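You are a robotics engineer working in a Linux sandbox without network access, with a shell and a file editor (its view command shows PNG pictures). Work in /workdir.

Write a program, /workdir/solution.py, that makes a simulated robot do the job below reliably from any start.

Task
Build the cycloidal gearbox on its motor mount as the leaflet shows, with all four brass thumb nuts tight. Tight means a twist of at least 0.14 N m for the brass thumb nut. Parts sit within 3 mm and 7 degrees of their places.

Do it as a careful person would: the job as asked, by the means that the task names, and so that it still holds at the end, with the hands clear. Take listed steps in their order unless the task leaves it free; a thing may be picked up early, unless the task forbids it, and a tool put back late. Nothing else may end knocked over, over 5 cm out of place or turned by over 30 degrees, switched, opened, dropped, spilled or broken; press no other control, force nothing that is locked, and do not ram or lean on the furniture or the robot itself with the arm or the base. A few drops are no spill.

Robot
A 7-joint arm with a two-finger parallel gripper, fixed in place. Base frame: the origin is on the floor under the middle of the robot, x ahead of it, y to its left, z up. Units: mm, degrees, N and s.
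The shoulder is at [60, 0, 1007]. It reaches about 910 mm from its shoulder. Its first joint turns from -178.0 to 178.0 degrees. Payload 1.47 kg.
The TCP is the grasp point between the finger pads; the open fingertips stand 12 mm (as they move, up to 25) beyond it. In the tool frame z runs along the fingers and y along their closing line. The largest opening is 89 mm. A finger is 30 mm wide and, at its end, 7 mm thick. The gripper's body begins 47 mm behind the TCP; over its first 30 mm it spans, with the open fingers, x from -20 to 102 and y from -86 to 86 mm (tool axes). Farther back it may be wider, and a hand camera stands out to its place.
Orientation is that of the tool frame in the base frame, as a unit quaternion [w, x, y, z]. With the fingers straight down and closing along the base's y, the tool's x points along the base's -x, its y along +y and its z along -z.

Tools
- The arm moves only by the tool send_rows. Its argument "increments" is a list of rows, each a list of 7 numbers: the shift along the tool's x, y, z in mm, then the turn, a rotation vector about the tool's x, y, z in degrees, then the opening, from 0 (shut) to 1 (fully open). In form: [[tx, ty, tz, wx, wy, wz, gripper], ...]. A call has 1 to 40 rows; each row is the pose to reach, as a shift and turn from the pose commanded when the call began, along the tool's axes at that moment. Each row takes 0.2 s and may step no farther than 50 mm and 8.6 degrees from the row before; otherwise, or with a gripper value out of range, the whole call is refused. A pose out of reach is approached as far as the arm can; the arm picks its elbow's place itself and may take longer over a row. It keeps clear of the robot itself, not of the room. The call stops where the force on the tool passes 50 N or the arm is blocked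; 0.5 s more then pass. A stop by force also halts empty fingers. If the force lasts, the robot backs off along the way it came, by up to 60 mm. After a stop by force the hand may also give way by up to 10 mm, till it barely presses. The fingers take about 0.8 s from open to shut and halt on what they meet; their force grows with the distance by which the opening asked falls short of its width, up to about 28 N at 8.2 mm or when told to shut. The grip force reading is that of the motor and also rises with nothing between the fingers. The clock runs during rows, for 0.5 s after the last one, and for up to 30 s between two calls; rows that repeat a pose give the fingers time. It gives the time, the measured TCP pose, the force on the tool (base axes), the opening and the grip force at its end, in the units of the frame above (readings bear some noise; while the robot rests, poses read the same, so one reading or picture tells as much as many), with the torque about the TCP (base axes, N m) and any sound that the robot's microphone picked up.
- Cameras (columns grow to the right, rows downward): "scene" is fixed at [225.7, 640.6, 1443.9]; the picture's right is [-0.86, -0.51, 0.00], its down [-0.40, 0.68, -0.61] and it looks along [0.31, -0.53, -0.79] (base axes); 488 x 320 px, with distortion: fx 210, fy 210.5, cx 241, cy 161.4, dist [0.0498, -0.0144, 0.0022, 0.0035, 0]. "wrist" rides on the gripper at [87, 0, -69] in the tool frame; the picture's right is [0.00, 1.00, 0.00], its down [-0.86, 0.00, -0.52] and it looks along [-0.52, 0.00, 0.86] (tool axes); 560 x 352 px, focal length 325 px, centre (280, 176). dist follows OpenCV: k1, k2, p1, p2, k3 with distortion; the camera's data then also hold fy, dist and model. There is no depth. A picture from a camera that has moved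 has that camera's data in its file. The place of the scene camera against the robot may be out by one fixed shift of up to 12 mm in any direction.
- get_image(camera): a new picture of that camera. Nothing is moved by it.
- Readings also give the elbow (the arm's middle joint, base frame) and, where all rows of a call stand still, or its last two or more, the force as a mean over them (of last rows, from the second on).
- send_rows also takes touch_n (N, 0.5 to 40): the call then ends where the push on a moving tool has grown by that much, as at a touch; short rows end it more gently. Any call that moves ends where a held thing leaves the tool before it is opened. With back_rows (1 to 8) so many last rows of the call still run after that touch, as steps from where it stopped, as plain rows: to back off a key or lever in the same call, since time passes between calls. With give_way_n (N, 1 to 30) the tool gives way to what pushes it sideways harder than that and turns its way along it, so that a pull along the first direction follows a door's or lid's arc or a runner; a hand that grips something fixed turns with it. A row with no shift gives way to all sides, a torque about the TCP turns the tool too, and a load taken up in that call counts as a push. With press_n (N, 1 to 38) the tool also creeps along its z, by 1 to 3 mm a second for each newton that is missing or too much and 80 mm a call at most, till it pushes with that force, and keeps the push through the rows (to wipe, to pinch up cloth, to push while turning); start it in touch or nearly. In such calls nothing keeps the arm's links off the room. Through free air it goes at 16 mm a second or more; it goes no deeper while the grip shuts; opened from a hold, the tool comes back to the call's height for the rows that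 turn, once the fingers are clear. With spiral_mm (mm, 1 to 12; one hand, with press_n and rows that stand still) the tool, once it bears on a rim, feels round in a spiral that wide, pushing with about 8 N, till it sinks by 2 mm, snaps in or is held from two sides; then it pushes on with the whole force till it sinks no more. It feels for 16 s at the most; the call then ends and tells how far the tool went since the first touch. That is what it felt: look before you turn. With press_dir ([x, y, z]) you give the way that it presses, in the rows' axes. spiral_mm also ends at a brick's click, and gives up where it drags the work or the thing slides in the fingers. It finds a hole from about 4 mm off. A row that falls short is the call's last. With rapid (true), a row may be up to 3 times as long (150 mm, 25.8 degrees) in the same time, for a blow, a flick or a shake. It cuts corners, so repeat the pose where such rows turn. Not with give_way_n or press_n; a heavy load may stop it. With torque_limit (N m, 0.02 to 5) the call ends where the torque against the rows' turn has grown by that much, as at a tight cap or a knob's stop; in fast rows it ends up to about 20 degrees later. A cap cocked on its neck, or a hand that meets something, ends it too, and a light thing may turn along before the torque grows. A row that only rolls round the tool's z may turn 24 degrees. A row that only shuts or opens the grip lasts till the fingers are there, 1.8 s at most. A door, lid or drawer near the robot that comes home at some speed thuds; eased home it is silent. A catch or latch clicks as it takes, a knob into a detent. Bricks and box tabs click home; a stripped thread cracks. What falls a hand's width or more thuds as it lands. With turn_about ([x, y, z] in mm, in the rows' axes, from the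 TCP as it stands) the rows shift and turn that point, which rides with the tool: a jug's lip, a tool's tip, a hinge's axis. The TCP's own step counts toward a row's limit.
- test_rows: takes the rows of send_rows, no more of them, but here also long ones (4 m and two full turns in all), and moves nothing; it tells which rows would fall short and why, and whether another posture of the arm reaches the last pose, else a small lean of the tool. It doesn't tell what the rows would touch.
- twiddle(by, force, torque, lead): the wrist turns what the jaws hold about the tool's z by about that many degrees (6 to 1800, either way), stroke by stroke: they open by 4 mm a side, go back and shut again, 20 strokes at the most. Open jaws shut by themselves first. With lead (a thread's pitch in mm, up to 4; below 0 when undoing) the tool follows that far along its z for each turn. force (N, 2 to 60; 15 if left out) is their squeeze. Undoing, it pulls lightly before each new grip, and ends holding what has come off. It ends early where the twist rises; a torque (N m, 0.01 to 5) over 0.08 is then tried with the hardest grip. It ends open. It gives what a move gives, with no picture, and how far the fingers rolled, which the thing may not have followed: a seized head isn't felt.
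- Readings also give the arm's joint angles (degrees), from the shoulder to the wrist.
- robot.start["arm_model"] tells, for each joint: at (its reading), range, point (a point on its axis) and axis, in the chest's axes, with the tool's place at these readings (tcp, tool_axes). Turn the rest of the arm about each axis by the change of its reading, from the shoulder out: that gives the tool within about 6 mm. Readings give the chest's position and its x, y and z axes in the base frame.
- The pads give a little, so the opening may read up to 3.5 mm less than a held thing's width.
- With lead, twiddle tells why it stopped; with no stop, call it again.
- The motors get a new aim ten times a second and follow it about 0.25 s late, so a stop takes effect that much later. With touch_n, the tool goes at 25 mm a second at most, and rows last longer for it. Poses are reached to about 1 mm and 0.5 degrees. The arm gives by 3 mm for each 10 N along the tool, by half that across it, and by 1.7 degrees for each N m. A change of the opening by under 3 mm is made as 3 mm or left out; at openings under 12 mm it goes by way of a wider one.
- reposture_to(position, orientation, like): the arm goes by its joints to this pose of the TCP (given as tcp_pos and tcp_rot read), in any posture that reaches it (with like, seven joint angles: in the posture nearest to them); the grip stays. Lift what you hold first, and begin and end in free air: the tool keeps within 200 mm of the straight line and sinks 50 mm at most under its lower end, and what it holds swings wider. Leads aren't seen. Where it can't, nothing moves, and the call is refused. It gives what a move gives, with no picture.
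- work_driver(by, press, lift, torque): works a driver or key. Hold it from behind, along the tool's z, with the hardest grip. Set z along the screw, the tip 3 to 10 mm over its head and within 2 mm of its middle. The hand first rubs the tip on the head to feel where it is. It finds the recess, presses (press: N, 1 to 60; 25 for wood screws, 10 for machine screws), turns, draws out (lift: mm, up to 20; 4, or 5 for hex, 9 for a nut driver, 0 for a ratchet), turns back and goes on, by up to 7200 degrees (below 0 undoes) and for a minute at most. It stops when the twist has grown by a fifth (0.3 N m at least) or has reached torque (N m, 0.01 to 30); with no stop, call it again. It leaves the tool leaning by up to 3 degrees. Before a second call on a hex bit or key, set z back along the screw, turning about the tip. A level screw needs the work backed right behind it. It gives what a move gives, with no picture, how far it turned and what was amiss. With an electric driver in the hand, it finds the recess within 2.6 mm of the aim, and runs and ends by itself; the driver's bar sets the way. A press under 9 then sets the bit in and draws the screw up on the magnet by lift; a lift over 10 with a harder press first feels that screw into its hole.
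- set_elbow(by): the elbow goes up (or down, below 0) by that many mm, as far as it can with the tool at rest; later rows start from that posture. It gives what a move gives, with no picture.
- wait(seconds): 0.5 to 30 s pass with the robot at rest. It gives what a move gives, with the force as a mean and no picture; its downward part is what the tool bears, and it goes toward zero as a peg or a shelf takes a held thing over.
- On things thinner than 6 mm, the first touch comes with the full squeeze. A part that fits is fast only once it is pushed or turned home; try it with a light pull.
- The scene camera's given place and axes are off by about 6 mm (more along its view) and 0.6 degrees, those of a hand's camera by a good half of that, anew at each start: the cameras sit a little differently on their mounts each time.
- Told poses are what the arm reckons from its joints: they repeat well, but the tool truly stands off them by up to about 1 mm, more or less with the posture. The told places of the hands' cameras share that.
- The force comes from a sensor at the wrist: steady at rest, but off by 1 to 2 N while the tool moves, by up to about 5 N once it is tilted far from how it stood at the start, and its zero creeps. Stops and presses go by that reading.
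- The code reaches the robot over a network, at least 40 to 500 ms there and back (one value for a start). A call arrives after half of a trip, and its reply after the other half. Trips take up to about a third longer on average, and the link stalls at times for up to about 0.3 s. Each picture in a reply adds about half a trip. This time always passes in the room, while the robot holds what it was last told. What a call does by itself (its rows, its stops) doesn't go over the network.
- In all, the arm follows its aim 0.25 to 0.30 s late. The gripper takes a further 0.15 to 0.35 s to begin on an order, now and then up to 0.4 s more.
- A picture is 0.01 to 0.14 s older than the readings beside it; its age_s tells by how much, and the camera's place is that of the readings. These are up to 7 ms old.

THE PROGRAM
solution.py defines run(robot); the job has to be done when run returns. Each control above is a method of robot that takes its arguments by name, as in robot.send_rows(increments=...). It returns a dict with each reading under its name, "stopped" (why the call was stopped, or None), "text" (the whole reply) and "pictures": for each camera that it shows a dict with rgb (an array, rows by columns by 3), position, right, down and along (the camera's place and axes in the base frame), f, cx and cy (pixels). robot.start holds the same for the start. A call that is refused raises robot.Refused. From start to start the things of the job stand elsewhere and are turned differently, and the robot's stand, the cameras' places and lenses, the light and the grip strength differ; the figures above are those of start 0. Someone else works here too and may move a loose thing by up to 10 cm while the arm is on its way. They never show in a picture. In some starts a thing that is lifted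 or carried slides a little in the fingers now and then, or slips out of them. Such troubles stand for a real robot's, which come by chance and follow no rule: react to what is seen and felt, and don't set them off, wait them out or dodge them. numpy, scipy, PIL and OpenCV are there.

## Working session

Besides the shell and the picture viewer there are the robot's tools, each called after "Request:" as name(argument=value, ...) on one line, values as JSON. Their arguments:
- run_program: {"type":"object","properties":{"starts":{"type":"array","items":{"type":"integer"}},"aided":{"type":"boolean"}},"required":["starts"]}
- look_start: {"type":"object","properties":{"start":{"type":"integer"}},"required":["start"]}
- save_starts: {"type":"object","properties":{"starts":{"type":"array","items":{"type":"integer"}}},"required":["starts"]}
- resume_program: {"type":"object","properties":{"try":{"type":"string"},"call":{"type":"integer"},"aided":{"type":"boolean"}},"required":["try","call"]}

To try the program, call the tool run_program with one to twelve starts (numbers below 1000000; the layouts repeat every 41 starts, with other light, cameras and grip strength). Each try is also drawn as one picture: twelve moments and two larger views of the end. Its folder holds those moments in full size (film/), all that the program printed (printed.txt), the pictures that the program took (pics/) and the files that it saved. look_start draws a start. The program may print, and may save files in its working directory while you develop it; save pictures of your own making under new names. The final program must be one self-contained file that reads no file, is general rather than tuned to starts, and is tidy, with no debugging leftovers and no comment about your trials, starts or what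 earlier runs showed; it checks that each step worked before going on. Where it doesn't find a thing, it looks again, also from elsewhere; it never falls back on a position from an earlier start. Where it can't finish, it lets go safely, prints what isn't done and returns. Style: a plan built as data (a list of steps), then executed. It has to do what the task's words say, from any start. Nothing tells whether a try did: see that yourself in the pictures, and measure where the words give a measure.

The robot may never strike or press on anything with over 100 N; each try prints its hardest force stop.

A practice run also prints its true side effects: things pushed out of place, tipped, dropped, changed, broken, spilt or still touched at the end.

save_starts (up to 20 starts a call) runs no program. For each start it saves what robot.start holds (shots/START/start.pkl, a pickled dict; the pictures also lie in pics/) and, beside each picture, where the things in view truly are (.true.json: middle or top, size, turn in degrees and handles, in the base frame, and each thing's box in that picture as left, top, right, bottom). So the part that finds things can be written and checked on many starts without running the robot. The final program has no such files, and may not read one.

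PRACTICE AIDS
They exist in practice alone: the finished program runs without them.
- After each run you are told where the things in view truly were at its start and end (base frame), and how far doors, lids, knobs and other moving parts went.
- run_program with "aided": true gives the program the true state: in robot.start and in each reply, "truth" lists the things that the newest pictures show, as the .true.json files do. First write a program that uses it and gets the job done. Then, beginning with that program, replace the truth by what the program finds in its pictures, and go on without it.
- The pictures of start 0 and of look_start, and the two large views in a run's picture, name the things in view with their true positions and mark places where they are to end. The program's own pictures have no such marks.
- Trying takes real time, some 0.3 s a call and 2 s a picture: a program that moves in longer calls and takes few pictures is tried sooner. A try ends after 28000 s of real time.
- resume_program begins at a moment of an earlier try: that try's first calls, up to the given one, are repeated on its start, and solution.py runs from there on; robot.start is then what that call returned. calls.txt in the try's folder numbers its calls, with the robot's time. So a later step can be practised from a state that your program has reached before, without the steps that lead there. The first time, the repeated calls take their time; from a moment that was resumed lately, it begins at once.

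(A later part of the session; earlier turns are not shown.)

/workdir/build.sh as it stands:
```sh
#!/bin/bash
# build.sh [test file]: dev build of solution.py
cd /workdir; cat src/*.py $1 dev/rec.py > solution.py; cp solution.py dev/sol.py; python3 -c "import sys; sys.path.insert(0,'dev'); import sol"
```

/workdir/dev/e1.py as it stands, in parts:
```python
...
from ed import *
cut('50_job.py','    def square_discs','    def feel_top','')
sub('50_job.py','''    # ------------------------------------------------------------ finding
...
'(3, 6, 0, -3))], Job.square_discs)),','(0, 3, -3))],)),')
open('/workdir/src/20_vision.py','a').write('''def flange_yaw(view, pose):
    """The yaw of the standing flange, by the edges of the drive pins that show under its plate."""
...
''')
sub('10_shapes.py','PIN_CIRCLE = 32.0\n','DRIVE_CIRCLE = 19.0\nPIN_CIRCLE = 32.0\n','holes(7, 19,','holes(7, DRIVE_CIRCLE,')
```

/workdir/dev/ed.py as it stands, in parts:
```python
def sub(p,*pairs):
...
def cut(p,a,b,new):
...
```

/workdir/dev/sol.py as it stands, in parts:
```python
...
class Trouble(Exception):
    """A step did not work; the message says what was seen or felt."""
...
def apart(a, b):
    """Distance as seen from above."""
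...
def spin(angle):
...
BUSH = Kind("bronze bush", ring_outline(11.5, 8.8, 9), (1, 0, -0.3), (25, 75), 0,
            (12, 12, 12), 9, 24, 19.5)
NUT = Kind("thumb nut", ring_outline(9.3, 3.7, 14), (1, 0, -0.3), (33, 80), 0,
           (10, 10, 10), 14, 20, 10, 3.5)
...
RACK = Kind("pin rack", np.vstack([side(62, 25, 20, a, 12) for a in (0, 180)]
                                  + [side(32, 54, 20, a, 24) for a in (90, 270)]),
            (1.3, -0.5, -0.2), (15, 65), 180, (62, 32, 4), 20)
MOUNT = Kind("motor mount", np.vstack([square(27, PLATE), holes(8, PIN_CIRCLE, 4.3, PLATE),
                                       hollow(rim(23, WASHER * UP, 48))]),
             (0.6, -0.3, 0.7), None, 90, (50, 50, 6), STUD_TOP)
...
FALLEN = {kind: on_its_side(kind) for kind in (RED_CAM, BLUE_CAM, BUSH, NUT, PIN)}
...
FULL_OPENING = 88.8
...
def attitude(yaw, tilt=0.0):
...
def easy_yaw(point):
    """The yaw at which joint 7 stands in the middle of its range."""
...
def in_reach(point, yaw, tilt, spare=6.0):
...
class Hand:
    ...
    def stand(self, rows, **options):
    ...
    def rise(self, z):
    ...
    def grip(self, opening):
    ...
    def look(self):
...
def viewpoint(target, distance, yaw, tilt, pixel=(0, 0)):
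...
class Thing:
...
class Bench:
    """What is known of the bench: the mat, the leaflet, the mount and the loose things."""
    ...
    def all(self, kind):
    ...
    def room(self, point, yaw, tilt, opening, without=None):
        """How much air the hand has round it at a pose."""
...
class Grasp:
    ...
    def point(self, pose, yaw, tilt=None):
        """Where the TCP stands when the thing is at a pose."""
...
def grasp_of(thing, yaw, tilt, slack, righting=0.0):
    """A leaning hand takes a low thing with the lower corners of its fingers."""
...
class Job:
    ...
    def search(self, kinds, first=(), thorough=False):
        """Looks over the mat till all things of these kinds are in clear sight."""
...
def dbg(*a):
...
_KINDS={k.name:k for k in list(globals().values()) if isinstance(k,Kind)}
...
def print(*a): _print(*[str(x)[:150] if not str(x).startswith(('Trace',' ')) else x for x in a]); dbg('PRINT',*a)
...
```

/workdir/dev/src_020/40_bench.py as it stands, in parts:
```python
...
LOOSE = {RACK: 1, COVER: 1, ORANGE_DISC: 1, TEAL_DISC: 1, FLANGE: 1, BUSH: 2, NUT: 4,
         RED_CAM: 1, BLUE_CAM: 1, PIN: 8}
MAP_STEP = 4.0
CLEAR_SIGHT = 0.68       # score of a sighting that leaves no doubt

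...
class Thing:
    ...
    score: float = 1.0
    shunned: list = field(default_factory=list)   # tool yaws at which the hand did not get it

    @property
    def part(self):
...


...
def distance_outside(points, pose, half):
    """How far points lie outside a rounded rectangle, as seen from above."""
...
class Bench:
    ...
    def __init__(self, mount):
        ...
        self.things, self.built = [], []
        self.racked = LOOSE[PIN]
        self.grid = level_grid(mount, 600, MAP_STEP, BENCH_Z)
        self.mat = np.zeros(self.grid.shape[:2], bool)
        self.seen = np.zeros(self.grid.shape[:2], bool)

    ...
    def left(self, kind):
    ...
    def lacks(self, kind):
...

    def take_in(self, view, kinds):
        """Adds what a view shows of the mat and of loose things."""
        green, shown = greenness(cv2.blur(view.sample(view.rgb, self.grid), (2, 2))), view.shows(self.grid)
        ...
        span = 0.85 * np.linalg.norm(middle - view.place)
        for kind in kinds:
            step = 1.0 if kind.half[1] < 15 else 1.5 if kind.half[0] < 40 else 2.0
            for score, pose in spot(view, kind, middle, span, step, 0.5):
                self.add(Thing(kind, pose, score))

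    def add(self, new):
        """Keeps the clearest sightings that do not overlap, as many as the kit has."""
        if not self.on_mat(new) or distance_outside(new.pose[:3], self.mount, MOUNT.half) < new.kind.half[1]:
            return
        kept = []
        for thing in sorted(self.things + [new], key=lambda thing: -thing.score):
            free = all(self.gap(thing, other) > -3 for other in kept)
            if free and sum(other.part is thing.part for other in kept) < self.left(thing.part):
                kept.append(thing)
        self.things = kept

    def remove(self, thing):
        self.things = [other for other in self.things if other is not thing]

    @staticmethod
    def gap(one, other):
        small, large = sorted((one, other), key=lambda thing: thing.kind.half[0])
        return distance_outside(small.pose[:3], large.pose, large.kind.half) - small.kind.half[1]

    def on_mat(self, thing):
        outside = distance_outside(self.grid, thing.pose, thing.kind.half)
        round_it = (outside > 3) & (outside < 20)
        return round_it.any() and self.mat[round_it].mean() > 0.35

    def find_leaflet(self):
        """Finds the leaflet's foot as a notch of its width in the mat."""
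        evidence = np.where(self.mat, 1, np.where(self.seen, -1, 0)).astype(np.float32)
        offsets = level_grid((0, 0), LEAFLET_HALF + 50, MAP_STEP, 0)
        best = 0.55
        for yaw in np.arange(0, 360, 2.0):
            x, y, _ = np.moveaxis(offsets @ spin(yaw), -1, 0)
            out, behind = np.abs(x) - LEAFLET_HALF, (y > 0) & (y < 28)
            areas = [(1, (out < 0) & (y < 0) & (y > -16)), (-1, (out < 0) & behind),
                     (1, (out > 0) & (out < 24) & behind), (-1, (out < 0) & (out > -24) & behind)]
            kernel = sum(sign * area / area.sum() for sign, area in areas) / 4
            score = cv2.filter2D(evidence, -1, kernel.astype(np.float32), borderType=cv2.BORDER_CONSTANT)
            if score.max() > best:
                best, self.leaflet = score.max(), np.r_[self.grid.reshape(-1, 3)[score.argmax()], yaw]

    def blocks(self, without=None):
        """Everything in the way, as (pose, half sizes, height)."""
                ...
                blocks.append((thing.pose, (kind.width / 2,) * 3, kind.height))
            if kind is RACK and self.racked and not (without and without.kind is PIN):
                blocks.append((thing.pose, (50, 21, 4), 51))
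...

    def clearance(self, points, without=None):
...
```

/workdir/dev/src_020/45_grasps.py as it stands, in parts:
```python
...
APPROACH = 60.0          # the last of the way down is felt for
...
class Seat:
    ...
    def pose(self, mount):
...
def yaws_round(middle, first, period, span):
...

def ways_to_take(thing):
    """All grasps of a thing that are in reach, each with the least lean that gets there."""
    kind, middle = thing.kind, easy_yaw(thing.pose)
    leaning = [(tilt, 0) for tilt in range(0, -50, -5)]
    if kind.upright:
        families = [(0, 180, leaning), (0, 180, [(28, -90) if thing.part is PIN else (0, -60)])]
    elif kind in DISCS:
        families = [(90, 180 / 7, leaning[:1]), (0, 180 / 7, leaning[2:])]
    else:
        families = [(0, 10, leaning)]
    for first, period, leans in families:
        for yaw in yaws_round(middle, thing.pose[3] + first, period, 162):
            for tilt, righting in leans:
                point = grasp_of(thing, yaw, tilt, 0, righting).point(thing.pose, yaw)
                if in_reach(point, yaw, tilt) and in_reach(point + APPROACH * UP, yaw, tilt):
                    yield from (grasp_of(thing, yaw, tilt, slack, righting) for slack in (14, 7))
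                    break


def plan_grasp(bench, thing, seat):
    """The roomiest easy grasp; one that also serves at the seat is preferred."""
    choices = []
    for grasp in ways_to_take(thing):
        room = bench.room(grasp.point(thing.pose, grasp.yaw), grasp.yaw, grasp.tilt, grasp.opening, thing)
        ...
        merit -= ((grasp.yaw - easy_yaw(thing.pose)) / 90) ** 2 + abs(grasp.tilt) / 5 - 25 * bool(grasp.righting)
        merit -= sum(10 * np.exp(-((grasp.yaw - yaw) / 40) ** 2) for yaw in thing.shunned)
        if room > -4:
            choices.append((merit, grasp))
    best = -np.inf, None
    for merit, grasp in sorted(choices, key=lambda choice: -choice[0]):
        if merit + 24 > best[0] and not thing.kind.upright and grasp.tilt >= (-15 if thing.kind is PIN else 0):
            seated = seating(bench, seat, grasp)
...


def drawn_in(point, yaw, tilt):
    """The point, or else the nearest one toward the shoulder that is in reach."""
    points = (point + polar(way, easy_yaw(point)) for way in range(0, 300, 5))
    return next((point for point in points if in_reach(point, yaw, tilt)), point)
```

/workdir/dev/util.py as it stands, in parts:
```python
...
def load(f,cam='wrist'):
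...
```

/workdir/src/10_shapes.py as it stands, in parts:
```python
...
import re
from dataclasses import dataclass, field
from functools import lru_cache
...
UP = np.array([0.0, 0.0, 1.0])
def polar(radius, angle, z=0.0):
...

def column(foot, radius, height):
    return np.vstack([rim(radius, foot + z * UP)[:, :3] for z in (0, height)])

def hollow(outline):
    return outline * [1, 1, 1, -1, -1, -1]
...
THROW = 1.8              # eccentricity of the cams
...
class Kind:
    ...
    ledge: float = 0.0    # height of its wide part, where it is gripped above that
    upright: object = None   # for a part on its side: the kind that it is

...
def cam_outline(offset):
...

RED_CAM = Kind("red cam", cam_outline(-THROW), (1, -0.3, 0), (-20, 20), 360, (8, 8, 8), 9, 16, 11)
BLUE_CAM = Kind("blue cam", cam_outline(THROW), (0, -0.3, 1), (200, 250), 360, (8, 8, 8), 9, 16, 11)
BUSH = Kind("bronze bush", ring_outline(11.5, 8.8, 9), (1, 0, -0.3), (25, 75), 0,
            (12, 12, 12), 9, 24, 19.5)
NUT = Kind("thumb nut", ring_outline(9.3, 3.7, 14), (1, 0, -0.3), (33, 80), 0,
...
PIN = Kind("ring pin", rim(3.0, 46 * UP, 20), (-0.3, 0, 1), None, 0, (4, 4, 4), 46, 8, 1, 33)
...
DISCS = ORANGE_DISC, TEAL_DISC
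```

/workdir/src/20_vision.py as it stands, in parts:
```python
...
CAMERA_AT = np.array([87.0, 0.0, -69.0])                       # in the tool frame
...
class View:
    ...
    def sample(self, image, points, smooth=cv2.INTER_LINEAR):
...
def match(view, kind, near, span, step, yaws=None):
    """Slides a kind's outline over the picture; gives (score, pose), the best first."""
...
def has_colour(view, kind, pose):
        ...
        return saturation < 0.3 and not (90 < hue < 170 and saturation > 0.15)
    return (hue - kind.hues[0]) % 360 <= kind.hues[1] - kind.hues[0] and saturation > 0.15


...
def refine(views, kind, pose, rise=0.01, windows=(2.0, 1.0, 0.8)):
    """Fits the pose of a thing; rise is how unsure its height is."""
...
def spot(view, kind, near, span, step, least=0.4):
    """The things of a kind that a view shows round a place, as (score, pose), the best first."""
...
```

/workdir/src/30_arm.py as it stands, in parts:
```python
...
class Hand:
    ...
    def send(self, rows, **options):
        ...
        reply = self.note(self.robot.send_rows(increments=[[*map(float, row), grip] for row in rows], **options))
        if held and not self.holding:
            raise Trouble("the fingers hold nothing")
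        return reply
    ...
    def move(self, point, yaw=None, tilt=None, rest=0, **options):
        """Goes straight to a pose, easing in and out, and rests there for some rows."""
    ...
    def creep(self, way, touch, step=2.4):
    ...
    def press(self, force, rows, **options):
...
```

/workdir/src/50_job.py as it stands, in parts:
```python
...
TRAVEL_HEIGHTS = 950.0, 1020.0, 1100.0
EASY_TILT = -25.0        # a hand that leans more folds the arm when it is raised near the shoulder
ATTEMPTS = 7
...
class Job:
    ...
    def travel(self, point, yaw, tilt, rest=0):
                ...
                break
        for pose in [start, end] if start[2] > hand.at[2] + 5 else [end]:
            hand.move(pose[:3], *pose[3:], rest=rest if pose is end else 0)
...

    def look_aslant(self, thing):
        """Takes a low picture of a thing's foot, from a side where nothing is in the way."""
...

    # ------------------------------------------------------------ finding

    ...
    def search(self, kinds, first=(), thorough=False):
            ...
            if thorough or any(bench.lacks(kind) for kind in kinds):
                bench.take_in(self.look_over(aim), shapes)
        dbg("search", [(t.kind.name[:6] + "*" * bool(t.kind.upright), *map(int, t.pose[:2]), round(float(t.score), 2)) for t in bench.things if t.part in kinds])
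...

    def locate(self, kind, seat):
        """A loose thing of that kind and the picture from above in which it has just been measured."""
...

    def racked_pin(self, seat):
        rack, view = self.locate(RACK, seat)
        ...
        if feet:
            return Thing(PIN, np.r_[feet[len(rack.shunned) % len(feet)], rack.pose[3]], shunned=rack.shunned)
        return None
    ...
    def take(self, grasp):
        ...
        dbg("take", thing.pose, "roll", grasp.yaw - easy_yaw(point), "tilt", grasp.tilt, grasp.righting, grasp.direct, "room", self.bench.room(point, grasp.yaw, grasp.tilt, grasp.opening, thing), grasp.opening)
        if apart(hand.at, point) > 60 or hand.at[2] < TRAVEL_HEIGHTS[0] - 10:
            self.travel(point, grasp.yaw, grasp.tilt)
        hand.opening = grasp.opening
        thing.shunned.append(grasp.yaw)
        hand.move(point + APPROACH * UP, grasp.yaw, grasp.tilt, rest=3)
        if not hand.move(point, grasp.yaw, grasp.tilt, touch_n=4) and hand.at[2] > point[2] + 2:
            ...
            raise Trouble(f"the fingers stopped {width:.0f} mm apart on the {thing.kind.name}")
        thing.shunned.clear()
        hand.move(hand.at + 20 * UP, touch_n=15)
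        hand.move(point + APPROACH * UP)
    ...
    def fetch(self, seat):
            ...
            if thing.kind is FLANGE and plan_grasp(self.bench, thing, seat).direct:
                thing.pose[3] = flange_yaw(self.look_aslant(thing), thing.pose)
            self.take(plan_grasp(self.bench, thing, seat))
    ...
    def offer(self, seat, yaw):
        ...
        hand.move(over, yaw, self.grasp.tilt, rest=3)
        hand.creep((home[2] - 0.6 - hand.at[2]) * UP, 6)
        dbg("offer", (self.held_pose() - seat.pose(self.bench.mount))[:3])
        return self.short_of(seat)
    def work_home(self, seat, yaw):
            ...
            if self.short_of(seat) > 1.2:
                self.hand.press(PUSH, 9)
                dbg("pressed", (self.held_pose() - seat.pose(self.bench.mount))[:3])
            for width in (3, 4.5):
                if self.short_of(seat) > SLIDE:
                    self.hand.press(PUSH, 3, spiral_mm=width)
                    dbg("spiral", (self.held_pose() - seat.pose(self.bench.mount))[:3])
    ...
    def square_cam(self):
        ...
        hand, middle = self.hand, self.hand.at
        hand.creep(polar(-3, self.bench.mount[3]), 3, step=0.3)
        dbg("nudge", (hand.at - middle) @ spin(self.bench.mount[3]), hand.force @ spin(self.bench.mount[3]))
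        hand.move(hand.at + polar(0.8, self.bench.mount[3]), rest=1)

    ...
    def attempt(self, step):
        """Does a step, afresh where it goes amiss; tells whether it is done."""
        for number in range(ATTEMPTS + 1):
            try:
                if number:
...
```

```bash
cd /workdir && cat > dev/ins.py <<'E'
import sys,re,glob,collections
out=collections.defaultdict(list)
for f in sorted(sum([glob.glob(f'/workdir/runs/{p}*/log.txt') for p in sys.argv[1].split(',')],[])):
    cur=None
    for l in open(f):
        if not l.startswith('@'): continue
        m=re.search(r'--- step (\d+) (.*)',l)
        if m: cur=[]; out[re.sub(r' \d$','',m[2].strip())].append(cur); continue
        m=re.search(r'@\d+ (offer|pressed|spiral).*\[([^\]]*)\]',l)
        if m and cur is not None: cur.append(m[1][0]+str(round(float(m[2].split()[2]))))
        if 'PRINT' in l and 'real s' not in l and 'built' not in l and cur is not None: cur.append('!')
for k,v in out.items():
    c=collections.Counter(' '.join(x) for x in v)
    if any(c): print(k,'|',' | '.join(f'{a} x{n}' if n>1 else a for a,n in c.most_common()))
E
python3 dev/ins.py 021,020
```

```text
find the parts |  x17 | ! ! ! !
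fit red cam | o0 x3 | o22 p8 s-1 | o22 p4 | o22 p18 s-2 | o22 p16 s-2 | o22 p23 s-2 | o23 p20 s-1 | o23 p18 s-1 | ! o0 | o23 p0 | o22 p16 s-1 | ! o22 p18 s16 s11 ! o22 p18 s-2 | o22 p7 s0 | o24 p20 s-1 | o22 p18 s0
fit bronze bush | o0 x21 | ! o0 x3 | ! ! ! ! ! ! ! ! x2 | o9 p0 | o12 p7 s1 | o8 p5 s-2 | o9 p4 ! o9 p9 s5 s4 ! o9 p9 s5 s5 ! | o8 p6 s5 s5 ! ! o9 p6 s0 | o7 p5 s-1 | o8 p0 | o1
fit orange disc | o0 x8 | ! o0 x2 | o9 p0 x2 | o8 p-1 | o3 p3 | ! ! o2 p0 | o9 p9 s0 | o9 p8 s0
fit blue cam | o0 x3 | o14 p11 s-2 x2 | o14 p9 s-1 | o13 p13 s0 | o13 p10 s-2 | ! o14 p12 s-2 | o13 p11 s-1 | o14 p0 | o13 p4 | o13 p0 | o13 p11 s-2 | o13 p9 s0 | o14 p11 s-1 | o13 p10 s-1
fit teal disc | o0 x11 | o9 p2 | o9 p9 s0 | o8 p0 | o8 p1
fit ring pin | o0 x78 | o8 p0 x26 | o7 p0 x8 | o9 p0 x2 | o7 p-1 | o18 p0 | o20 p0 | o0 o8 o9 o8 o9 o9 o9 o9 o8 o17 o18 o18 o18 o18 o18 o17 o18 o17 o18 ! o18 o18 o17 o18 o18 o17 o17 o17 o18 o18 o17 o8 o1 ! | o1 p1 | o8 p-1
fit output flange | o0 o1 x5 | o9 o0 o7 o1 | o9 o9 o0 o8 o2 p1 | o9 o0 o1 | o9 o9 o0 o1 p1 | o0 o5 o0 | o0 o0 | ! o-1 o0 | o-1 o1 | ! ! ! ! ! ! ! !
fit cover | o0 x11 | o14 p0 | o1
screw on thumb nut | o6 x18 | o7 x2 | o6 ! o17 s13 ! o14 s10 ! o14 s10 ! o14 s9 ! o14 s9 ! o14 s10 ! ! | ! ! ! ! ! ! ! ! | o8 s8
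```

```bash
cd /workdir && python3 dev/yaws.py 021_start{1,4,8,9,11,14,15,17,19} | grep -v "orange\|teal\|flange" | cut -c1-260
```

```text
== 021_start1 [415.88 416.2  740.18 314.82] 315
  red cam s2#55:-4 s3#74:-2 s3#75:-1 s3#81:1 s3#82:0 s3#86:1 s4#103:2 s4#105:1
  blue cam s5#124:6 s5#129:8 s5#134:7 s6#150:6 s6#151:4 s6#156:0 s7#177:-1 s7#178:-2 s7#180:-1 s7#181:0 s7#182:6 s7#183:3 s7#185:2 s8#203:0 s11#266:1 s16#373:2
== 021_start4 [449.94 379.8  740.28 315.31] 315
  red cam s2#49:-3 s3#72:-5 s3#73:-3 s3#74:-2 s3#76:-3 s4#117:-4 s4#118:-3 s4#120:-2 s4#124:-1 s7#179:0 s13#308:-1
  blue cam s5#138:6 s5#139:8 s7#177:3 s7#178:1 s7#179:0 s13#308:-1
== 021_start8 [379.43 379.9  739.88 315.01] 315
  red cam s2#49:7 s3#72:4 s4#92:5 s4#95:3 s6#136:1 s7#157:0
  blue cam s5#113:6 s5#114:5 s6#136:2 s6#137:1 s7#156:0
== 021_start9 [486.12 345.02 740.48 315.02] 315
  red cam s2#49:4 s3#68:0 s4#89:1 s4#95:-1 s4#97:3 s4#98:9 s6#139:8 s10#218:7
  blue cam s5#116:0 s5#117:-1 s6#139:-4 s7#159:0
== 021_start11 [415.18 345.33 740.58 314.99] 315
  red cam s2#50:6 s2#53:5 s3#76:6 s3#117:0 s3#121:5 s3#125:4 s3#149:1 s3#151:0 s3#152:4 s3#157:3 s4#186:5 s4#187:7 s4#189:8 s4#190:5 s4#191:1 s4#193:0 s6#239:-1
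  blue cam s5#211:-4 s6#234:-1 s7#256:0 s7#257:-1 s7#259:0 s7#265:-1
== 021_start14 [450.03 309.2  740.48 315.02] 315
  red cam s2#49:-1 s2#50:-2 s2#55:-3 s3#75:-1 s3#78:-2 s3#80:-4 s3#81:-6 s3#82:-11 s3#83:-7 s4#143:-5 s4#145:-4 s4#146:-3
  blue cam s5#166:-1 s6#191:-3 s7#211:-2 s7#212:0 s7#213:-1 s7#214:0 s16#399:1
== 021_start15 [379.33 379.31 740.38 315.06] 315
  red cam s2#77:-1 s3#97:0 s4#122:1
  blue cam s5#144:6 s7#187:2 s7#189:0
== 021_start17 [521.19 380.13 740.18 315.11] 315
  red cam s2#49:6 s2#55:4 s3#87:2 s3#92:3 s4#107:5 s4#108:4 s4#110:3
  blue cam s5#128:-2 s5#130:-1 s6#148:0 s14#343:-2 s14#347:-3
== 021_start19 [ 487.92 -100.25  740.18  269.94] 270
  red cam s2#52:6 s2#59:5 s3#73:3 s4#93:0 s4#94:-2 s4#95:-1 s4#96:-2 s4#97:-1 s4#98:0 s5#130:-1
  blue cam s5#120:-2 s5#129:-1 s7#163:-2 s7#166:-1 s7#167:-2 s7#172:-1 s9#205:-2 s11#252:-1
```

```bash
cd /workdir && ls shots/1 shots/1/pics; python3 -c "
import json
for t in json.load(open('shots/1/pics/000_scene.true.json')) if isinstance(json.load(open('shots/1/pics/000_scene.true.json')),list) else json.load(open('shots/1/pics/000_scene.true.json'))['things']:
    if 'ring pin' not in t['name']: print({k:v for k,v in t.items() if k not in('box',)})
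" | cut -c1-200
```

```text
shots/1:
pics
start.pkl

shots/1/pics:
000_scene.json
000_scene.png
000_scene.true.json
000_wrist.json
000_wrist.png
000_wrist.true.json
{'name': 'red cam', 'centre': [578.0, 241.0, 744.0], 'size': [16.0, 16.0, 9.0], 'yaw': 102.0, 'tilt': 0, 'foot_top_z': [740.0, 749.0]}
{'name': 'bronze bush', 'centre': [234.0, 384.0, 744.0], 'size': [24.0, 24.0, 9.0], 'yaw': -142.0, 'tilt': 0, 'foot_top_z': [740.0, 749.0]}
{'name': 'orange lobed disc', 'centre': [447.0, 98.0, 744.0], 'size': [57.0, 58.0, 9.0], 'yaw': -130.0, 'tilt': 0, 'foot_top_z': [740.0, 749.0]}
{'name': 'blue cam', 'centre': [509.0, 454.0, 744.0], 'size': [16.0, 16.0, 9.0], 'yaw': -85.0, 'tilt': 0, 'foot_top_z': [740.0, 749.0]}
{'name': 'bronze bush', 'centre': [534.0, 319.0, 744.0], 'size': [24.0, 24.0, 9.0], 'yaw': -17.0, 'tilt': 0, 'foot_top_z': [740.0, 749.0]}
{'name': 'teal lobed disc', 'centre': [441.0, 247.0, 744.0], 'size': [57.0, 58.0, 9.0], 'yaw': 65.0, 'tilt': 0, 'foot_top_z': [740.0, 749.0]}
{'name': 'dark output flange', 'centre': [328.0, 308.0, 766.0], 'size': [50.0, 50.0, 52.0], 'yaw': 37.0, 'tilt': 0, 'foot_top_z': [740.0, 792.0]}
{'name': 'square gearbox cover', 'centre': [160.0, 466.0, 752.0], 'size': [100.0, 100.0, 24.0], 'yaw': -150.0, 'tilt': 0, 'foot_top_z': [740.0, 764.0]}
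{'name': 'brass thumb nut', 'centre': [469.0, 493.0, 747.0], 'size': [20.0, 20.0, 14.0], 'yaw': -81.0, 'tilt': 0, 'foot_top_z': [740.0, 754.0]}
{'name': 'brass thumb nut', 'centre': [187.0, 572.0, 747.0], 'size': [20.0, 20.0, 14.0], 'yaw': -105.0, 'tilt': 0, 'foot_top_z': [740.0, 754.0]}
{'name': 'brass thumb nut', 'centre': [399.0, 618.0, 747.0], 'size': [20.0, 20.0, 14.0], 'yaw': -87.0, 'tilt': 0, 'foot_top_z': [740.0, 754.0]}
{'name': 'brass thumb nut', 'centre': [375.0, 575.0, 747.0], 'size': [20.0, 20.0, 14.0], 'yaw': 5.0, 'tilt': 0, 'foot_top_z': [740.0, 754.0]}
```

```bash
cd /workdir && cat > dev/benches.py <<'E'
import sys; sys.path.insert(0,'/workdir/dev')
from util import *; import sol as S, os, re
def bench_of(f):
    st=pickle.load(open(f,'rb')); b=S.Bench(st['bench']['mount']); b.__dict__.update(st['bench'])
    for n in('things','built'): setattr(b,n,[S.Thing(S._KINDS[a],p,c) for a,p,c in st['bench'][n]])
    return b
def all_benches():
    out={}
    for f in sorted(glob.glob('/workdir/runs/*/state_3[0-9].pkl')):
        out[int(re.search(r'start(\d+)',f)[1])%41]=f
    return {k:bench_of(f) for k,f in sorted(out.items())}
E
python3 - <<'E'
import sys; sys.path.insert(0,'/workdir/dev')
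from benches import *
B=all_benches(); print(list(B))
for k,b in B.items():
    l=b.leaflet; print(k,b.mount.round(),round(S.apart(b.mount,S.SHOULDER)), None if l is None else ((b.mount[:3]-l[:3])@S.spin(l[3])).round())
b=bench_of('/workdir/runs/021_start1/state_352.pkl')
th=min(b.all(S.NUT),key=lambda t:S.apart(t.pose,[469,494])); print(th.pose)
m=S.easy_yaw(th.pose)
for roll in range(-160,161,20):
    row=[]
    for tilt in (10,5,0,-5,-10,-15,-20):
        g=S.grasp_of(th,m+roll,tilt,7); p=g.point(th.pose,g.yaw)
        row.append(f"{b.room(p,g.yaw,tilt,g.opening,th):4.0f}{' ' if S.in_reach(p,g.yaw,tilt) and S.in_reach(p+60*S.UP,g.yaw,tilt) else 'x'}")
    print(roll,*row)
E
```

```text
[1, 2, 3, 4, 5, 6, 7, 8, 9, 10, 11, 12, 14, 15, 17, 18, 19, 22, 26]
1 [416. 416. 740. 315.] 548 [-149. -148.    0.]
2 [637. -99. 740. 270.] 585 [   7. -216.    0.]
3 [ 538. -150.  740.  270.] 500 [ -57. -210.    0.]
4 [450. 380. 740. 315.] 544 [  24. -229.    0.]
5 [487. 486. 741. 315.] 647 [  82. -217.    1.]
6 [522. 309. 741. 315.] 556 [ -12. -178.    1.]
7 [592. 379. 740. 315.] 653 [  83. -208.    0.]
8 [379. 380. 740. 315.] 496 [  80. -189.   -0.]
9 [486. 345. 740. 315.] 548 [ -55. -216.    0.]
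10 [556. 345. 740. 315.] 604 [ -41. -223.    0.]
11 [415. 345. 741. 315.] 495 [  66. -201.    1.]
12 [ 489. -150.  741.  270.] 454 [  83. -193.    1.]
14 [450. 309. 740. 315.] 498 [ -18. -204.    0.]
15 [379. 379. 740. 315.] 496 [ -83. -219.    0.]
17 [521. 380. 740. 315.] 598 [ -69. -211.    0.]
18 [ 487. -149.  740.  270.] 452 [   4. -193.    0.]
19 [ 488. -100.  740.  270.] 440 [  89. -182.    0.]
22 [600. -13. 741.   0.] 540 [  -8. -204.    1.]
26 [344. 416. 740. 315.] 504 [-118. -198.   -0.]
[469.755 494.908 740.182   0.   ]
-160  -19   -13    -4    -2    -1    -0     4x
-140   -9    -9    -4    -2    -3    -1     2x
-120  -11   -10    -8    -6    -4    -3    -3 
-100   -7    -6    -5    -5    -5    -5    -6 
-80   -5    -6    -7    -9    -9    -9   -10 
-60   -2    -4    -7    -9   -11   -10   -11 
-40  -17    -9    -2    -4    -7    -8   -10 
-20  -26   -17    -8     2    -1    -1    -1 
0  -24   -15    -5     6     0     1     2 
20  -27   -18    -8     1     1     1    -2 
40  -22   -13    -4    -7    -9    -9   -10 
60   -4    -6    -8   -10   -11   -11   -11 
80   -5    -5    -5    -6    -7    -8   -10 
100   -9    -9    -7    -6    -5    -3    -3 
120  -11    -9    -7    -4    -2    -2    -0 
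140   -7    -5    -3    -5    -1    -2    -0x
160  -19   -13    -4    -2    -2    -2     1x
```

```bash
cd /workdir && grep -h -B1 "left the tool" runs/0{16,17,18,19,20,21}*/log.txt | cut -c1-170; grep -l "left the tool" runs/*/log.txt
```

```text
   #80 send t188.3 [444.1, 264.3, 950.2] F[-0.2, -0.7, 0.1] Mz-0.08 w23.1 j3=-78.5 j7=-50.0  
   #81 send t189.8 [443.8, 263.8, 832.5] F[0.2, -0.8, 0.6] Mz-0.03 w0.0 j3=-115.8 j7=-61.7  row 4: the held thing left the tool
--
   #152 send t305.0 [313.4, 425.9, 950.1] F[-0.4, 0.0, 0.2] Mz-0.01 w16.0 j3=9.6 j7=-26.2  
   #153 send t306.5 [404.8, 411.2, 950.3] F[-0.7, 0.0, 0.8] Mz-0.01 w0.0 j3=4.5 j7=-9.0  row 5: the held thing left the tool
--
   #64 send t159.6 [349.5, 310.2, 949.6] F[0.1, -0.3, -0.5] Mz0.01 w23.1 j3=3.4 j7=-3.3  
   #65 send t161.4 [467.9, 356.5, 950.0] F[0.2, -0.7, -0.2] Mz0.01 w0.0 j3=-3.6 j7=-6.3  row 4: the held thing left the tool
--
   #44 send t105.1 [392.6, -198.8, 827.5] F[0.2, -0.2, -0.4] Mz-0.01 w16.0 j3=0.6 j7=78.7  
   #45 send t107.0 [392.6, -199.3, 950.3] F[0.2, -0.5, -0.2] Mz-0.01 w0.0 j3=3.4 j7=77.7  row 5: the held thing left the tool
--
   #175 send t367.2 [379.4, -411.0, 950.2] F[0.4, -0.2, -0.9] Mz-0.01 w56.8 j3=-18.0 j7=-8.1  
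   #176 send t369.9 [537.1, -151.1, 949.6] F[0.0, -0.1, -0.8] Mz-0.01 w3.2 j3=-1.0 j7=-17.8  row 9: the held thing left the tool
@176 PRINT fit orange disc: the arm did not get to [ 537. -152.  950.  180.    0.]: stopped in row 9: the held thing left the tool; the commanded pose is now the measured
--
   #239 send t496.7 [638.9, -420.1, 828.3] F[0.1, -0.2, -0.3] Mz0.0 w24.0 j3=-5.2 j7=2.2  
   #240 send t498.4 [635.6, -416.9, 950.2] F[-0.1, 0.4, -0.3] Mz-0.02 w0.0 j3=-5.5 j7=2.7  row 5: the held thing left the tool
--
   #145 send t314.6 [767.1, 120.2, 828.2] F[-0.8, -0.2, 0.0] Mz0.02 w24.0 j3=-2.1 j7=-0.9  
   #146 send t316.4 [757.3, 118.0, 948.3] F[-0.6, -0.3, 0.4] Mz0.02 w0.0 j3=-1.8 j7=-0.9  row 5: the held thing left the tool
runs/015_start26/log.txt
runs/020_start26/log.txt
runs/020_start7/log.txt
runs/021_start17/log.txt
runs/021_start3/log.txt
runs/021_start6/log.txt
```

```bash
cd /workdir && cp -r src dev/src_021 && python3 - <<'E'
import sys; sys.path.insert(0,'dev')
from ed import *
# ---- shapes
cut('10_shapes.py','def column(','def hollow(','')
sub('10_shapes.py',
'''    upright: object = None ''','''    push: float = 10.0    # force that it stands without tipping in the fingers
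    upright: object = None ''',
'''RED_CAM = Kind("red cam", cam_outline(-THROW), (1, -0.3, 0), (-20, 20), 360, (8, 8, 8), 9, 16, 11)
BLUE_CAM = Kind("blue cam", cam_outline(THROW), (0, -0.3, 1), (200, 250), 360, (8, 8, 8), 9, 16, 11)''',
'''RED_CAM = Kind("red cam", cam_outline(-THROW), (1, -0.3, 0), (-20, 20), 360,
               (8, 8, 8), 9, 16, 11, push=3)
BLUE_CAM = Kind("blue cam", cam_outline(THROW), (0, -0.3, 1), (200, 250), 360,
                (8, 8, 8), 9, 16, 11, push=3)''',
'(12, 12, 12), 9, 24, 19.5)','(12, 12, 12), 9, 24, 19.5, push=3)')
# ---- arm
sub('30_arm.py',
'''        if held and not self.holding:
            raise''','''        if held and (not self.holding or "left the tool" in (reply["stopped"] or "")):
            self.width = 0.0
            raise''')
# ---- bench
sub('40_bench.py',
'''    shunned: list = field(default_factory=list)   # tool yaws at which the hand did not get it
''','',
'''        self.racked = LOOSE[PIN]
''','''        self.racked = LOOSE[PIN]
        self.tried = []          # places and tool yaws at which the present step has had no luck
''',
'''    def take_in(self''','''    def tries(self, thing):
        return [yaw for place, yaw in self.tried if apart(place, thing.pose) < 15]

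    def take_in(self''')
sub('10_shapes.py','from dataclasses import dataclass, field','from dataclasses import dataclass')
# ---- grasps
cut('45_grasps.py','def ways_to_take','def plan_grasp','''def ways_to_take(thing):
    """The grasps of a thing that are in reach, with the three least leans at each yaw."""
    kind, middle = thing.kind, easy_yaw(thing.pose)
    leaning = [(tilt, 0) for tilt in range(0, -50, -5)]
    if kind.upright:
        families = [(0, 180, leaning), (0, 180, [(28, -90) if thing.part is PIN else (0, -60)])]
    elif kind in DISCS:
        families = [(90, 180 / 7, leaning[:1]), (0, 180 / 7, leaning[2:])]
    else:
        families = [(0, 10, leaning)]

    def reaches(yaw, tilt, righting):
        point = grasp_of(thing, yaw, tilt, 0, righting).point(thing.pose, yaw)
        return in_reach(point, yaw, tilt) and in_reach(point + APPROACH * UP, yaw, tilt)

    return [grasp_of(thing, yaw, tilt, slack, righting)
            for first, period, leans in families
            for yaw in yaws_round(middle, thing.pose[3] + first, period, 162)
            for tilt, righting in [lean for lean in leans if reaches(yaw, *lean)][:3]
            for slack in (14, 7)]


''')
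sub('45_grasps.py','for yaw in thing.shunned)','for yaw in bench.tries(thing))')
open('src/45_grasps.py','a').write('''def route(start, end, bends=2):
    """Poses [x, y, z, yaw, tilt] that lead to the end without leaving the arm's reach."""
    if not bends or all(in_reach(pose[:3], *pose[3:], spare=2) for pose in np.linspace(start, end, 12)[1:]):
        return [end]
    middle = (start + end) / 2
    middle[:3] = drawn_in(middle[:3], *middle[3:], spare=40)
    return route(start, middle, bends - 1) + route(middle, end, bends - 1)


''')
sub('45_grasps.py','def drawn_in(point, yaw, tilt):','def drawn_in(point, yaw, tilt, spare=6.0):',
'if in_reach(point, yaw, tilt)), point)','if in_reach(point, yaw, tilt, spare)), point)')
# ---- job
sub('50_job.py',
'''        for pose in [start, end] if start[2] > hand.at[2] + 5 else [end]:''',
'''        for pose in [start] * bool(start[2] > hand.at[2] + 5) + route(start, end):''',
'''        if apart(hand.at, point) > 60 or hand.at[2] < TRAVEL_HEIGHTS[0] - 10:''',
'''        if apart(hand.at, point) > 20 or abs(hand.yaw - grasp.yaw) > 20 or hand.at[2] < TRAVEL_HEIGHTS[0] - 10:''',
'''        thing.shunned.append(grasp.yaw)
''','''        self.bench.tried.append((thing.pose, grasp.yaw))
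''',
'''        thing.shunned.clear()
''','''        self.bench.tried.pop()
''',
'''            return Thing(PIN, np.r_[feet[len(rack.shunned) % len(feet)], rack.pose[3]], shunned=rack.shunned)''',
'''            return Thing(PIN, np.r_[feet[len(self.bench.tried) % len(feet)], rack.pose[3]])''',
'''        hand.creep((home[2] - 0.6 - hand.at[2]) * UP, 6)
''','''        hand.creep((home[2] - 0.6 - hand.at[2]) * UP, 0.55 * seat.kind.push, step=0.24 * seat.kind.push)
''',
'self.hand.press(PUSH, 9)\n                dbg','self.hand.press(seat.kind.push, 9)\n                dbg',
'self.hand.press(PUSH, 3, spiral_mm=width)','self.hand.press(seat.kind.push, 3, spiral_mm=width)',
'''        hand.creep(polar(-3, self.bench.mount[3]), 3, step=0.3)
''','''        hand.move(middle - polar(2.2, self.bench.mount[3]), rest=2)
''',
'''        hand.move(hand.at + polar(0.8, self.bench.mount[3]), rest=1)''','''        hand.move(middle - polar(0.3, self.bench.mount[3]), rest=1)''')
E
grep -n "shunned" src/*.py; python3 dev/show.py 021_start3 243,246,249,252,255,258 0,0,560,352 1 3; dev/lg.sh 021_start3 | sed -n '/@23[0-9]/,$p' | head -20
```

```text
src/50_job.py:130:            thing = max(bench.all(kind), key=lambda thing: thing.score - len(thing.shunned))
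[242, 246, 248, 252, 254, 258]
@230 felt -0.07
@231 --- step 6 fit bronze bush 2
@234 A 0.85 [ 640.77 -421.84 740.28 -0. ] 1.0
@234 take [ 640.77 -421.84 740.28 -0. ] roll -4.02 tilt -5 0 False room 36.8 38
@240 PRINT fit bronze bush 2: the fingers hold nothing
@242 search ['bronze*' 640 -411 0.7]
@254 search ['bronze*' 639 -411 0.69]
@258 search ['bronze*' 639 -410 0.68]
@270 search ['bronze*' 639 -410 0.69]
@272 PRINT fit bronze bush 2: no loose bronze bush is found
@274 search ['bronze*' 640 -411 0.69]
@286 search ['bronze*' 639 -411 0.7]
@290 search ['bronze*' 639 -411 0.68]
@294 search ['bronze*' 639 -411 0.69]
@296 PRINT fit bronze bush 2: no loose bronze bush is found
@298 search ['bronze*' 639 -411 0.69]
@302 search ['bronze*' 639 -411 0.7]
@306 search ['bronze*' 639 -410 0.68]
@310 search ['bronze*' 639 -410 0.68]
@312 PRINT fit bronze bush 2: no loose bronze bush is found
```

View /workdir/pics/a.png

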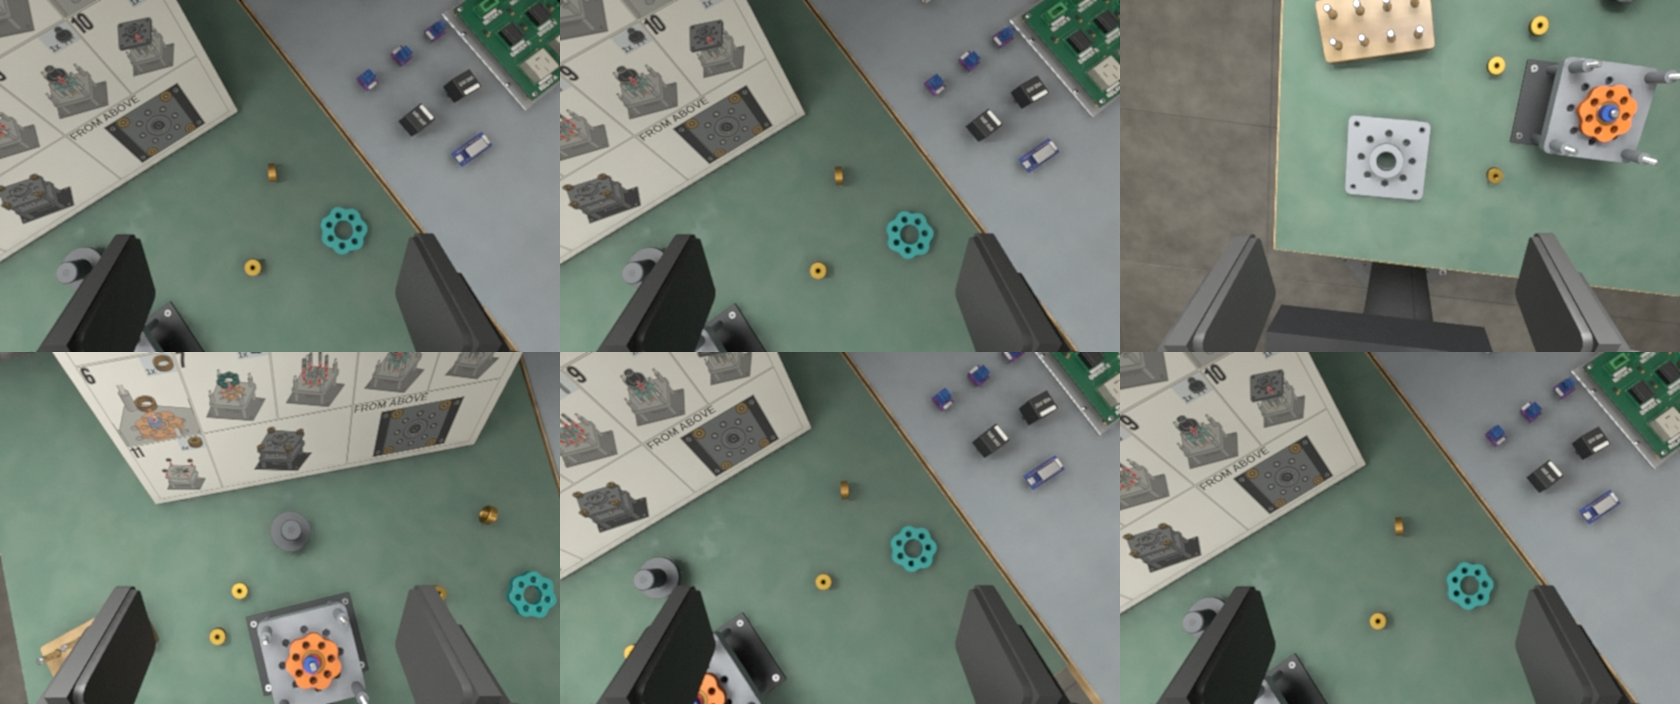

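```bash
cd /workdir && python3 - <<'E'
import sys; sys.path.insert(0,'dev')
from ed import *
sub('20_vision.py',
'''    return (hue - kind.hues[0]) % 360 <= kind.hues[1] - kind.hues[0] and saturation > 0.15
''','''    glares = kind in (BUSH, NUT) and np.median(view.sample(view.rgb, points).max(1)) > 235
    return glares or ((hue - kind.hues[0]) % 360 <= kind.hues[1] - kind.hues[0] and saturation > 0.15)
''')
cut('40_bench.py','        for kind in kinds:\n            step = 1.0','    def remove(','''        for kind in kinds:
            step = 1.0 if kind.half[1] < 15 else 1.5 if kind.half[0] < 40 else 2.0
            areas = [(middle, span)] + [(pose[:3] + height * UP, half[0]) for pose, half, height in self.shelves()
                                        if strayed and kind.half[0] < 20]
            for centre, reach in areas:
                for score, pose in spot(view, kind, centre, reach, step, 0.45 if strayed else 0.5):
                    self.add(Thing(kind, pose, score))

    def add(self, new):
        """Keeps the clearest sightings that do not overlap, as many as the kit has."""
        if not self.may_rest(new):
            return
        kept = []
        for thing in sorted(self.things + [new], key=lambda thing: -thing.score):
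            free = not any(self.overlap(thing, other) for other in kept)
            if free and sum(other.part is thing.part for other in kept) < self.left(thing.part):
                kept.append(thing)
        self.things = kept

''')
sub('40_bench.py','''    def take_in(self, view, kinds):
        """Adds what a view shows of the mat and of loose things."""''','''    def take_in(self, view, kinds, strayed):
        """Adds what a view shows of the mat and of loose things. Strayed ones may lie on others."""''')
cut('40_bench.py','    @staticmethod\n    def gap','    def find_leaflet','''    @staticmethod
    def overlap(one, other):
        small, large = sorted((one, other), key=lambda thing: thing.kind.half[0])
        gap = distance_outside(small.pose[:3], large.pose, large.kind.half) - small.kind.half[1]
        return gap < -3 and (small.pose[2] < large.pose[2] + 5 or large.kind.half[1] < SHELF_HALF)

    def shelves(self):
        return [block for block in self.blocks(pins=False) if block[1][1] >= SHELF_HALF]

    def may_rest(self, thing):
        """Whether a sighting is on the mat or on top of something, and is not of a fitted part."""
        if any(other.kind is thing.part and np.linalg.norm((other.pose - thing.pose)[:3]) < 14 for other in self.built):
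            return False
        under = [pose[2] + height for pose, half, height in self.shelves()
                 if distance_outside(thing.pose[:3], pose, half) < 0]
        if self.raised(thing):
            return abs(max(under, default=0) - thing.pose[2]) < 1
        outside = distance_outside(self.grid, thing.pose, thing.kind.half)
        round_it = (outside > 3) & (outside < 20)
        return (round_it.any() and self.mat[round_it].mean() > 0.35
                and distance_outside(thing.pose[:3], self.mount, MOUNT.half) > thing.kind.half[1] - 3)

    def raised(self, thing):
        return thing.pose[2] > self.mount[2] + 5.5

''')
sub('40_bench.py','def blocks(self, without=None):','def blocks(self, without=None, pins=True):',
'if kind is RACK and self.racked and not','if kind is RACK and pins and self.racked and not',
'CLEAR_SIGHT = 0.68 ','SHELF_HALF = 25.0        # a small part may come to rest on a thing of this half width\nCLEAR_SIGHT = 0.68 ')
sub('45_grasps.py','''    best = -np.inf, None
''','''    best, square = (-np.inf, None), not thing.kind.upright and not bench.raised(thing)
''','and not thing.kind.upright and grasp.tilt >=','and square and grasp.tilt >=')
cut('50_job.py','    def look_aslant','    # ------------------------------------------------------------ finding','''    def look_closely(self, thing, tilt, pixel=(0, 0)):
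        """Takes a near picture of a thing's foot, from a side where nothing is in the way."""
        bench, foot = self.bench, thing.pose[:3]

        def merit(choice):
            point, yaw, distance = choice
            sight = np.linspace(foot, point + attitude(yaw, tilt) @ CAMERA_AT, 30)
            return (min(bench.clearance(sight, thing), 25) + 2 * min(bench.room(point, yaw, tilt, FULL_OPENING), 25)
                    + 100 * in_reach(point, yaw, tilt) - abs(yaw - easy_yaw(point)) / 20 - distance / 12)

        point, yaw, _ = max(((viewpoint(foot, distance, yaw, tilt, pixel), yaw, distance)
                             for distance in (240, 290, 340) for yaw in easy_yaw(foot) + np.arange(-150, 151, 15)),
                            key=merit)
        self.hand.opening = FULL_OPENING
        self.travel(point, yaw, tilt)
        self.hand.move(drawn_in(point, yaw, tilt), rest=4, touch_n=10)
        return self.hand.look()

''')
sub('50_job.py','self.look_aslant(thing)','self.look_closely(thing, 18, (0, 60))',
'bench.take_in(self.look_over(aim), shapes)','bench.take_in(self.look_over(aim), shapes, not thorough)',
'EASY_TILT = -25.0 ','PLUMB_TILT = -31.0       # the camera then looks straight down\nEASY_TILT = -25.0 ')
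cut('50_job.py','    def locate','    def racked_pin','''    def measure(self, thing, seat):
        """Looks at a thing from above; gives the picture if it is still there."""
        bench, shapes = self.bench, [thing.kind]
        if thing.kind is RACK:
            view = self.look_down(thing.pose, easy_yaw(thing.pose) + 30 * (len(bench.tried) % 3), -10)
        elif thing.part in FALLEN and thing.part in self.lost_at:
            view, shapes = self.look_closely(thing, PLUMB_TILT), [thing.part, FALLEN[thing.part]]
        else:
            grasp = plan_grasp(bench, thing, seat)
            view = self.look_down(grasp.point(thing.pose, grasp.yaw), grasp.yaw, min(grasp.tilt, 0))
        step = 0.6 if thing.kind.half[1] < 30 else 1.0
        hits = [(score, shape, pose) for shape in shapes for score, pose in match(view, shape, thing.pose[:3], 14, step)
                if score > 0.75 or (score > 0.6 and has_colour(view, shape, pose))]
        dbg("look", [(round(float(max([s for s, _ in match(view, shape, thing.pose[:3], 14, step)], default=0)), 2)) for shape in shapes])
        if not hits:
            return None
        _, thing.kind, pose = max(hits, key=lambda hit: hit[0] - 0.1 * bool(hit[1].upright))
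        thing.pose, thing.score = refine([view], thing.kind, pose)[0], 1.0
        dbg("A", bool(thing.kind.upright), thing.pose)
        return view

    def locate(self, kind, seat):
        """A loose thing of that kind and the picture in which it has just been measured."""
        bench = self.bench
        for _ in range(4):
            if not bench.all(kind) or (bench.lacks(kind) and kind in self.lost_at):
                self.search([kind], self.lost_at.get(kind, [])[:-3:-1])
            if not bench.all(kind):
                break
            thing = max(bench.all(kind), key=lambda thing: thing.score)
            thing.score = 0.0
            view = self.measure(thing, seat)
            if view:
                return thing, view
            bench.tried.append((thing.pose, self.hand.yaw))
            self.lose(thing, thing.pose)
        raise Trouble(f"no loose {kind.name} is found")

''')
sub('50_job.py','''        for number in range(ATTEMPTS + 1):
            try:''','''        if self.bench:
            self.bench.tried.clear()
        for number in range(ATTEMPTS + 1):
            try:''')
E
cat > dev/t_drop.py <<'E'

def run(robot):
    job=Job(robot); h=job.hand
    for step in PLAN[:2]: job.attempt(step)
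    rng=np.random.default_rng(int(job.bench.mount[0]*100))
    def true(kind):
        r=robot.get_image(camera='scene'); T=[t for t in r.get('truth') or [] if kind.name.split()[0] in t['name'] and kind.name.split()[-1] in t['name']]
        return ' '.join(f"{[int(c) for c in t['centre']]}t{t['tilt']}" for t in sorted(T,key=lambda t:np.linalg.norm(h.at-t['centre']))[:4] if kind is not PIN or t['tilt']>10)
    def drop(job,seat):
        job.fetch(seat); goal=seat.pose(job.bench.mount); h.rise(950)
        u=rng.uniform(0,1); p=h.at+(np.r_[goal[:2],950]-h.at)*u
        job.travel(p,h.yaw,h.tilt); h.grip(seat.kind.width+6); h.stand(5); h.opening=0; h.width=0
        dbg('DROP',seat.kind.name,round(u,2),h.at,'->',true(seat.kind)); job.clear_hand()
    def get(job,seat):
        for _ in range(job.bench.left(seat.kind) if seat.kind is BUSH else 1):
            job.fetch(seat); th=job.grasp.thing; dbg('GOT',job.held_pose(),true(seat.kind)); job.set_down(); th.score=0.9
    for i in DROPS:
        a=PLAN[i].arguments[0]; seat=a[-1] if isinstance(a,list) else a
        if job.attempt(Step('drop '+seat.kind.name,drop,(seat,))):
            print(seat.kind.name,job.attempt(Step('get '+seat.kind.name,get,(seat,))))
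ATTEMPTS=2
DROPS=(2,3,5,4,2,3,5)
E
./build.sh dev/t_drop.py
```

```text
(no output)
```

```bash
cd /workdir && python3 - <<'E'
s=open('dev/t_drop.py').read()
s=s.replace("""        for _ in range(job.bench.left(seat.kind) if seat.kind is BUSH else 1):
            job.fetch(seat); th=job.grasp.thing; dbg('GOT',job.held_pose(),true(seat.kind)); job.set_down(); th.score=0.9
""","""        job.fetch(seat); dbg('GOT',job.held_pose(),true(seat.kind)); job.set_down()
    for t in job.bench.all(BUSH)[1:]+job.bench.all(NUT)[1:]: job.bench.remove(t); job.bench.built.append(t)
""").replace("[:4] if kind","[:2] if kind").replace("DROPS=(2,3,5,4,2,3,5)","DROPS=(2,3,5,18,4,3,2,18)")
open('dev/t_drop.py','w').write(s)
E
./build.sh dev/t_drop.py
```

```text
(no output)
```

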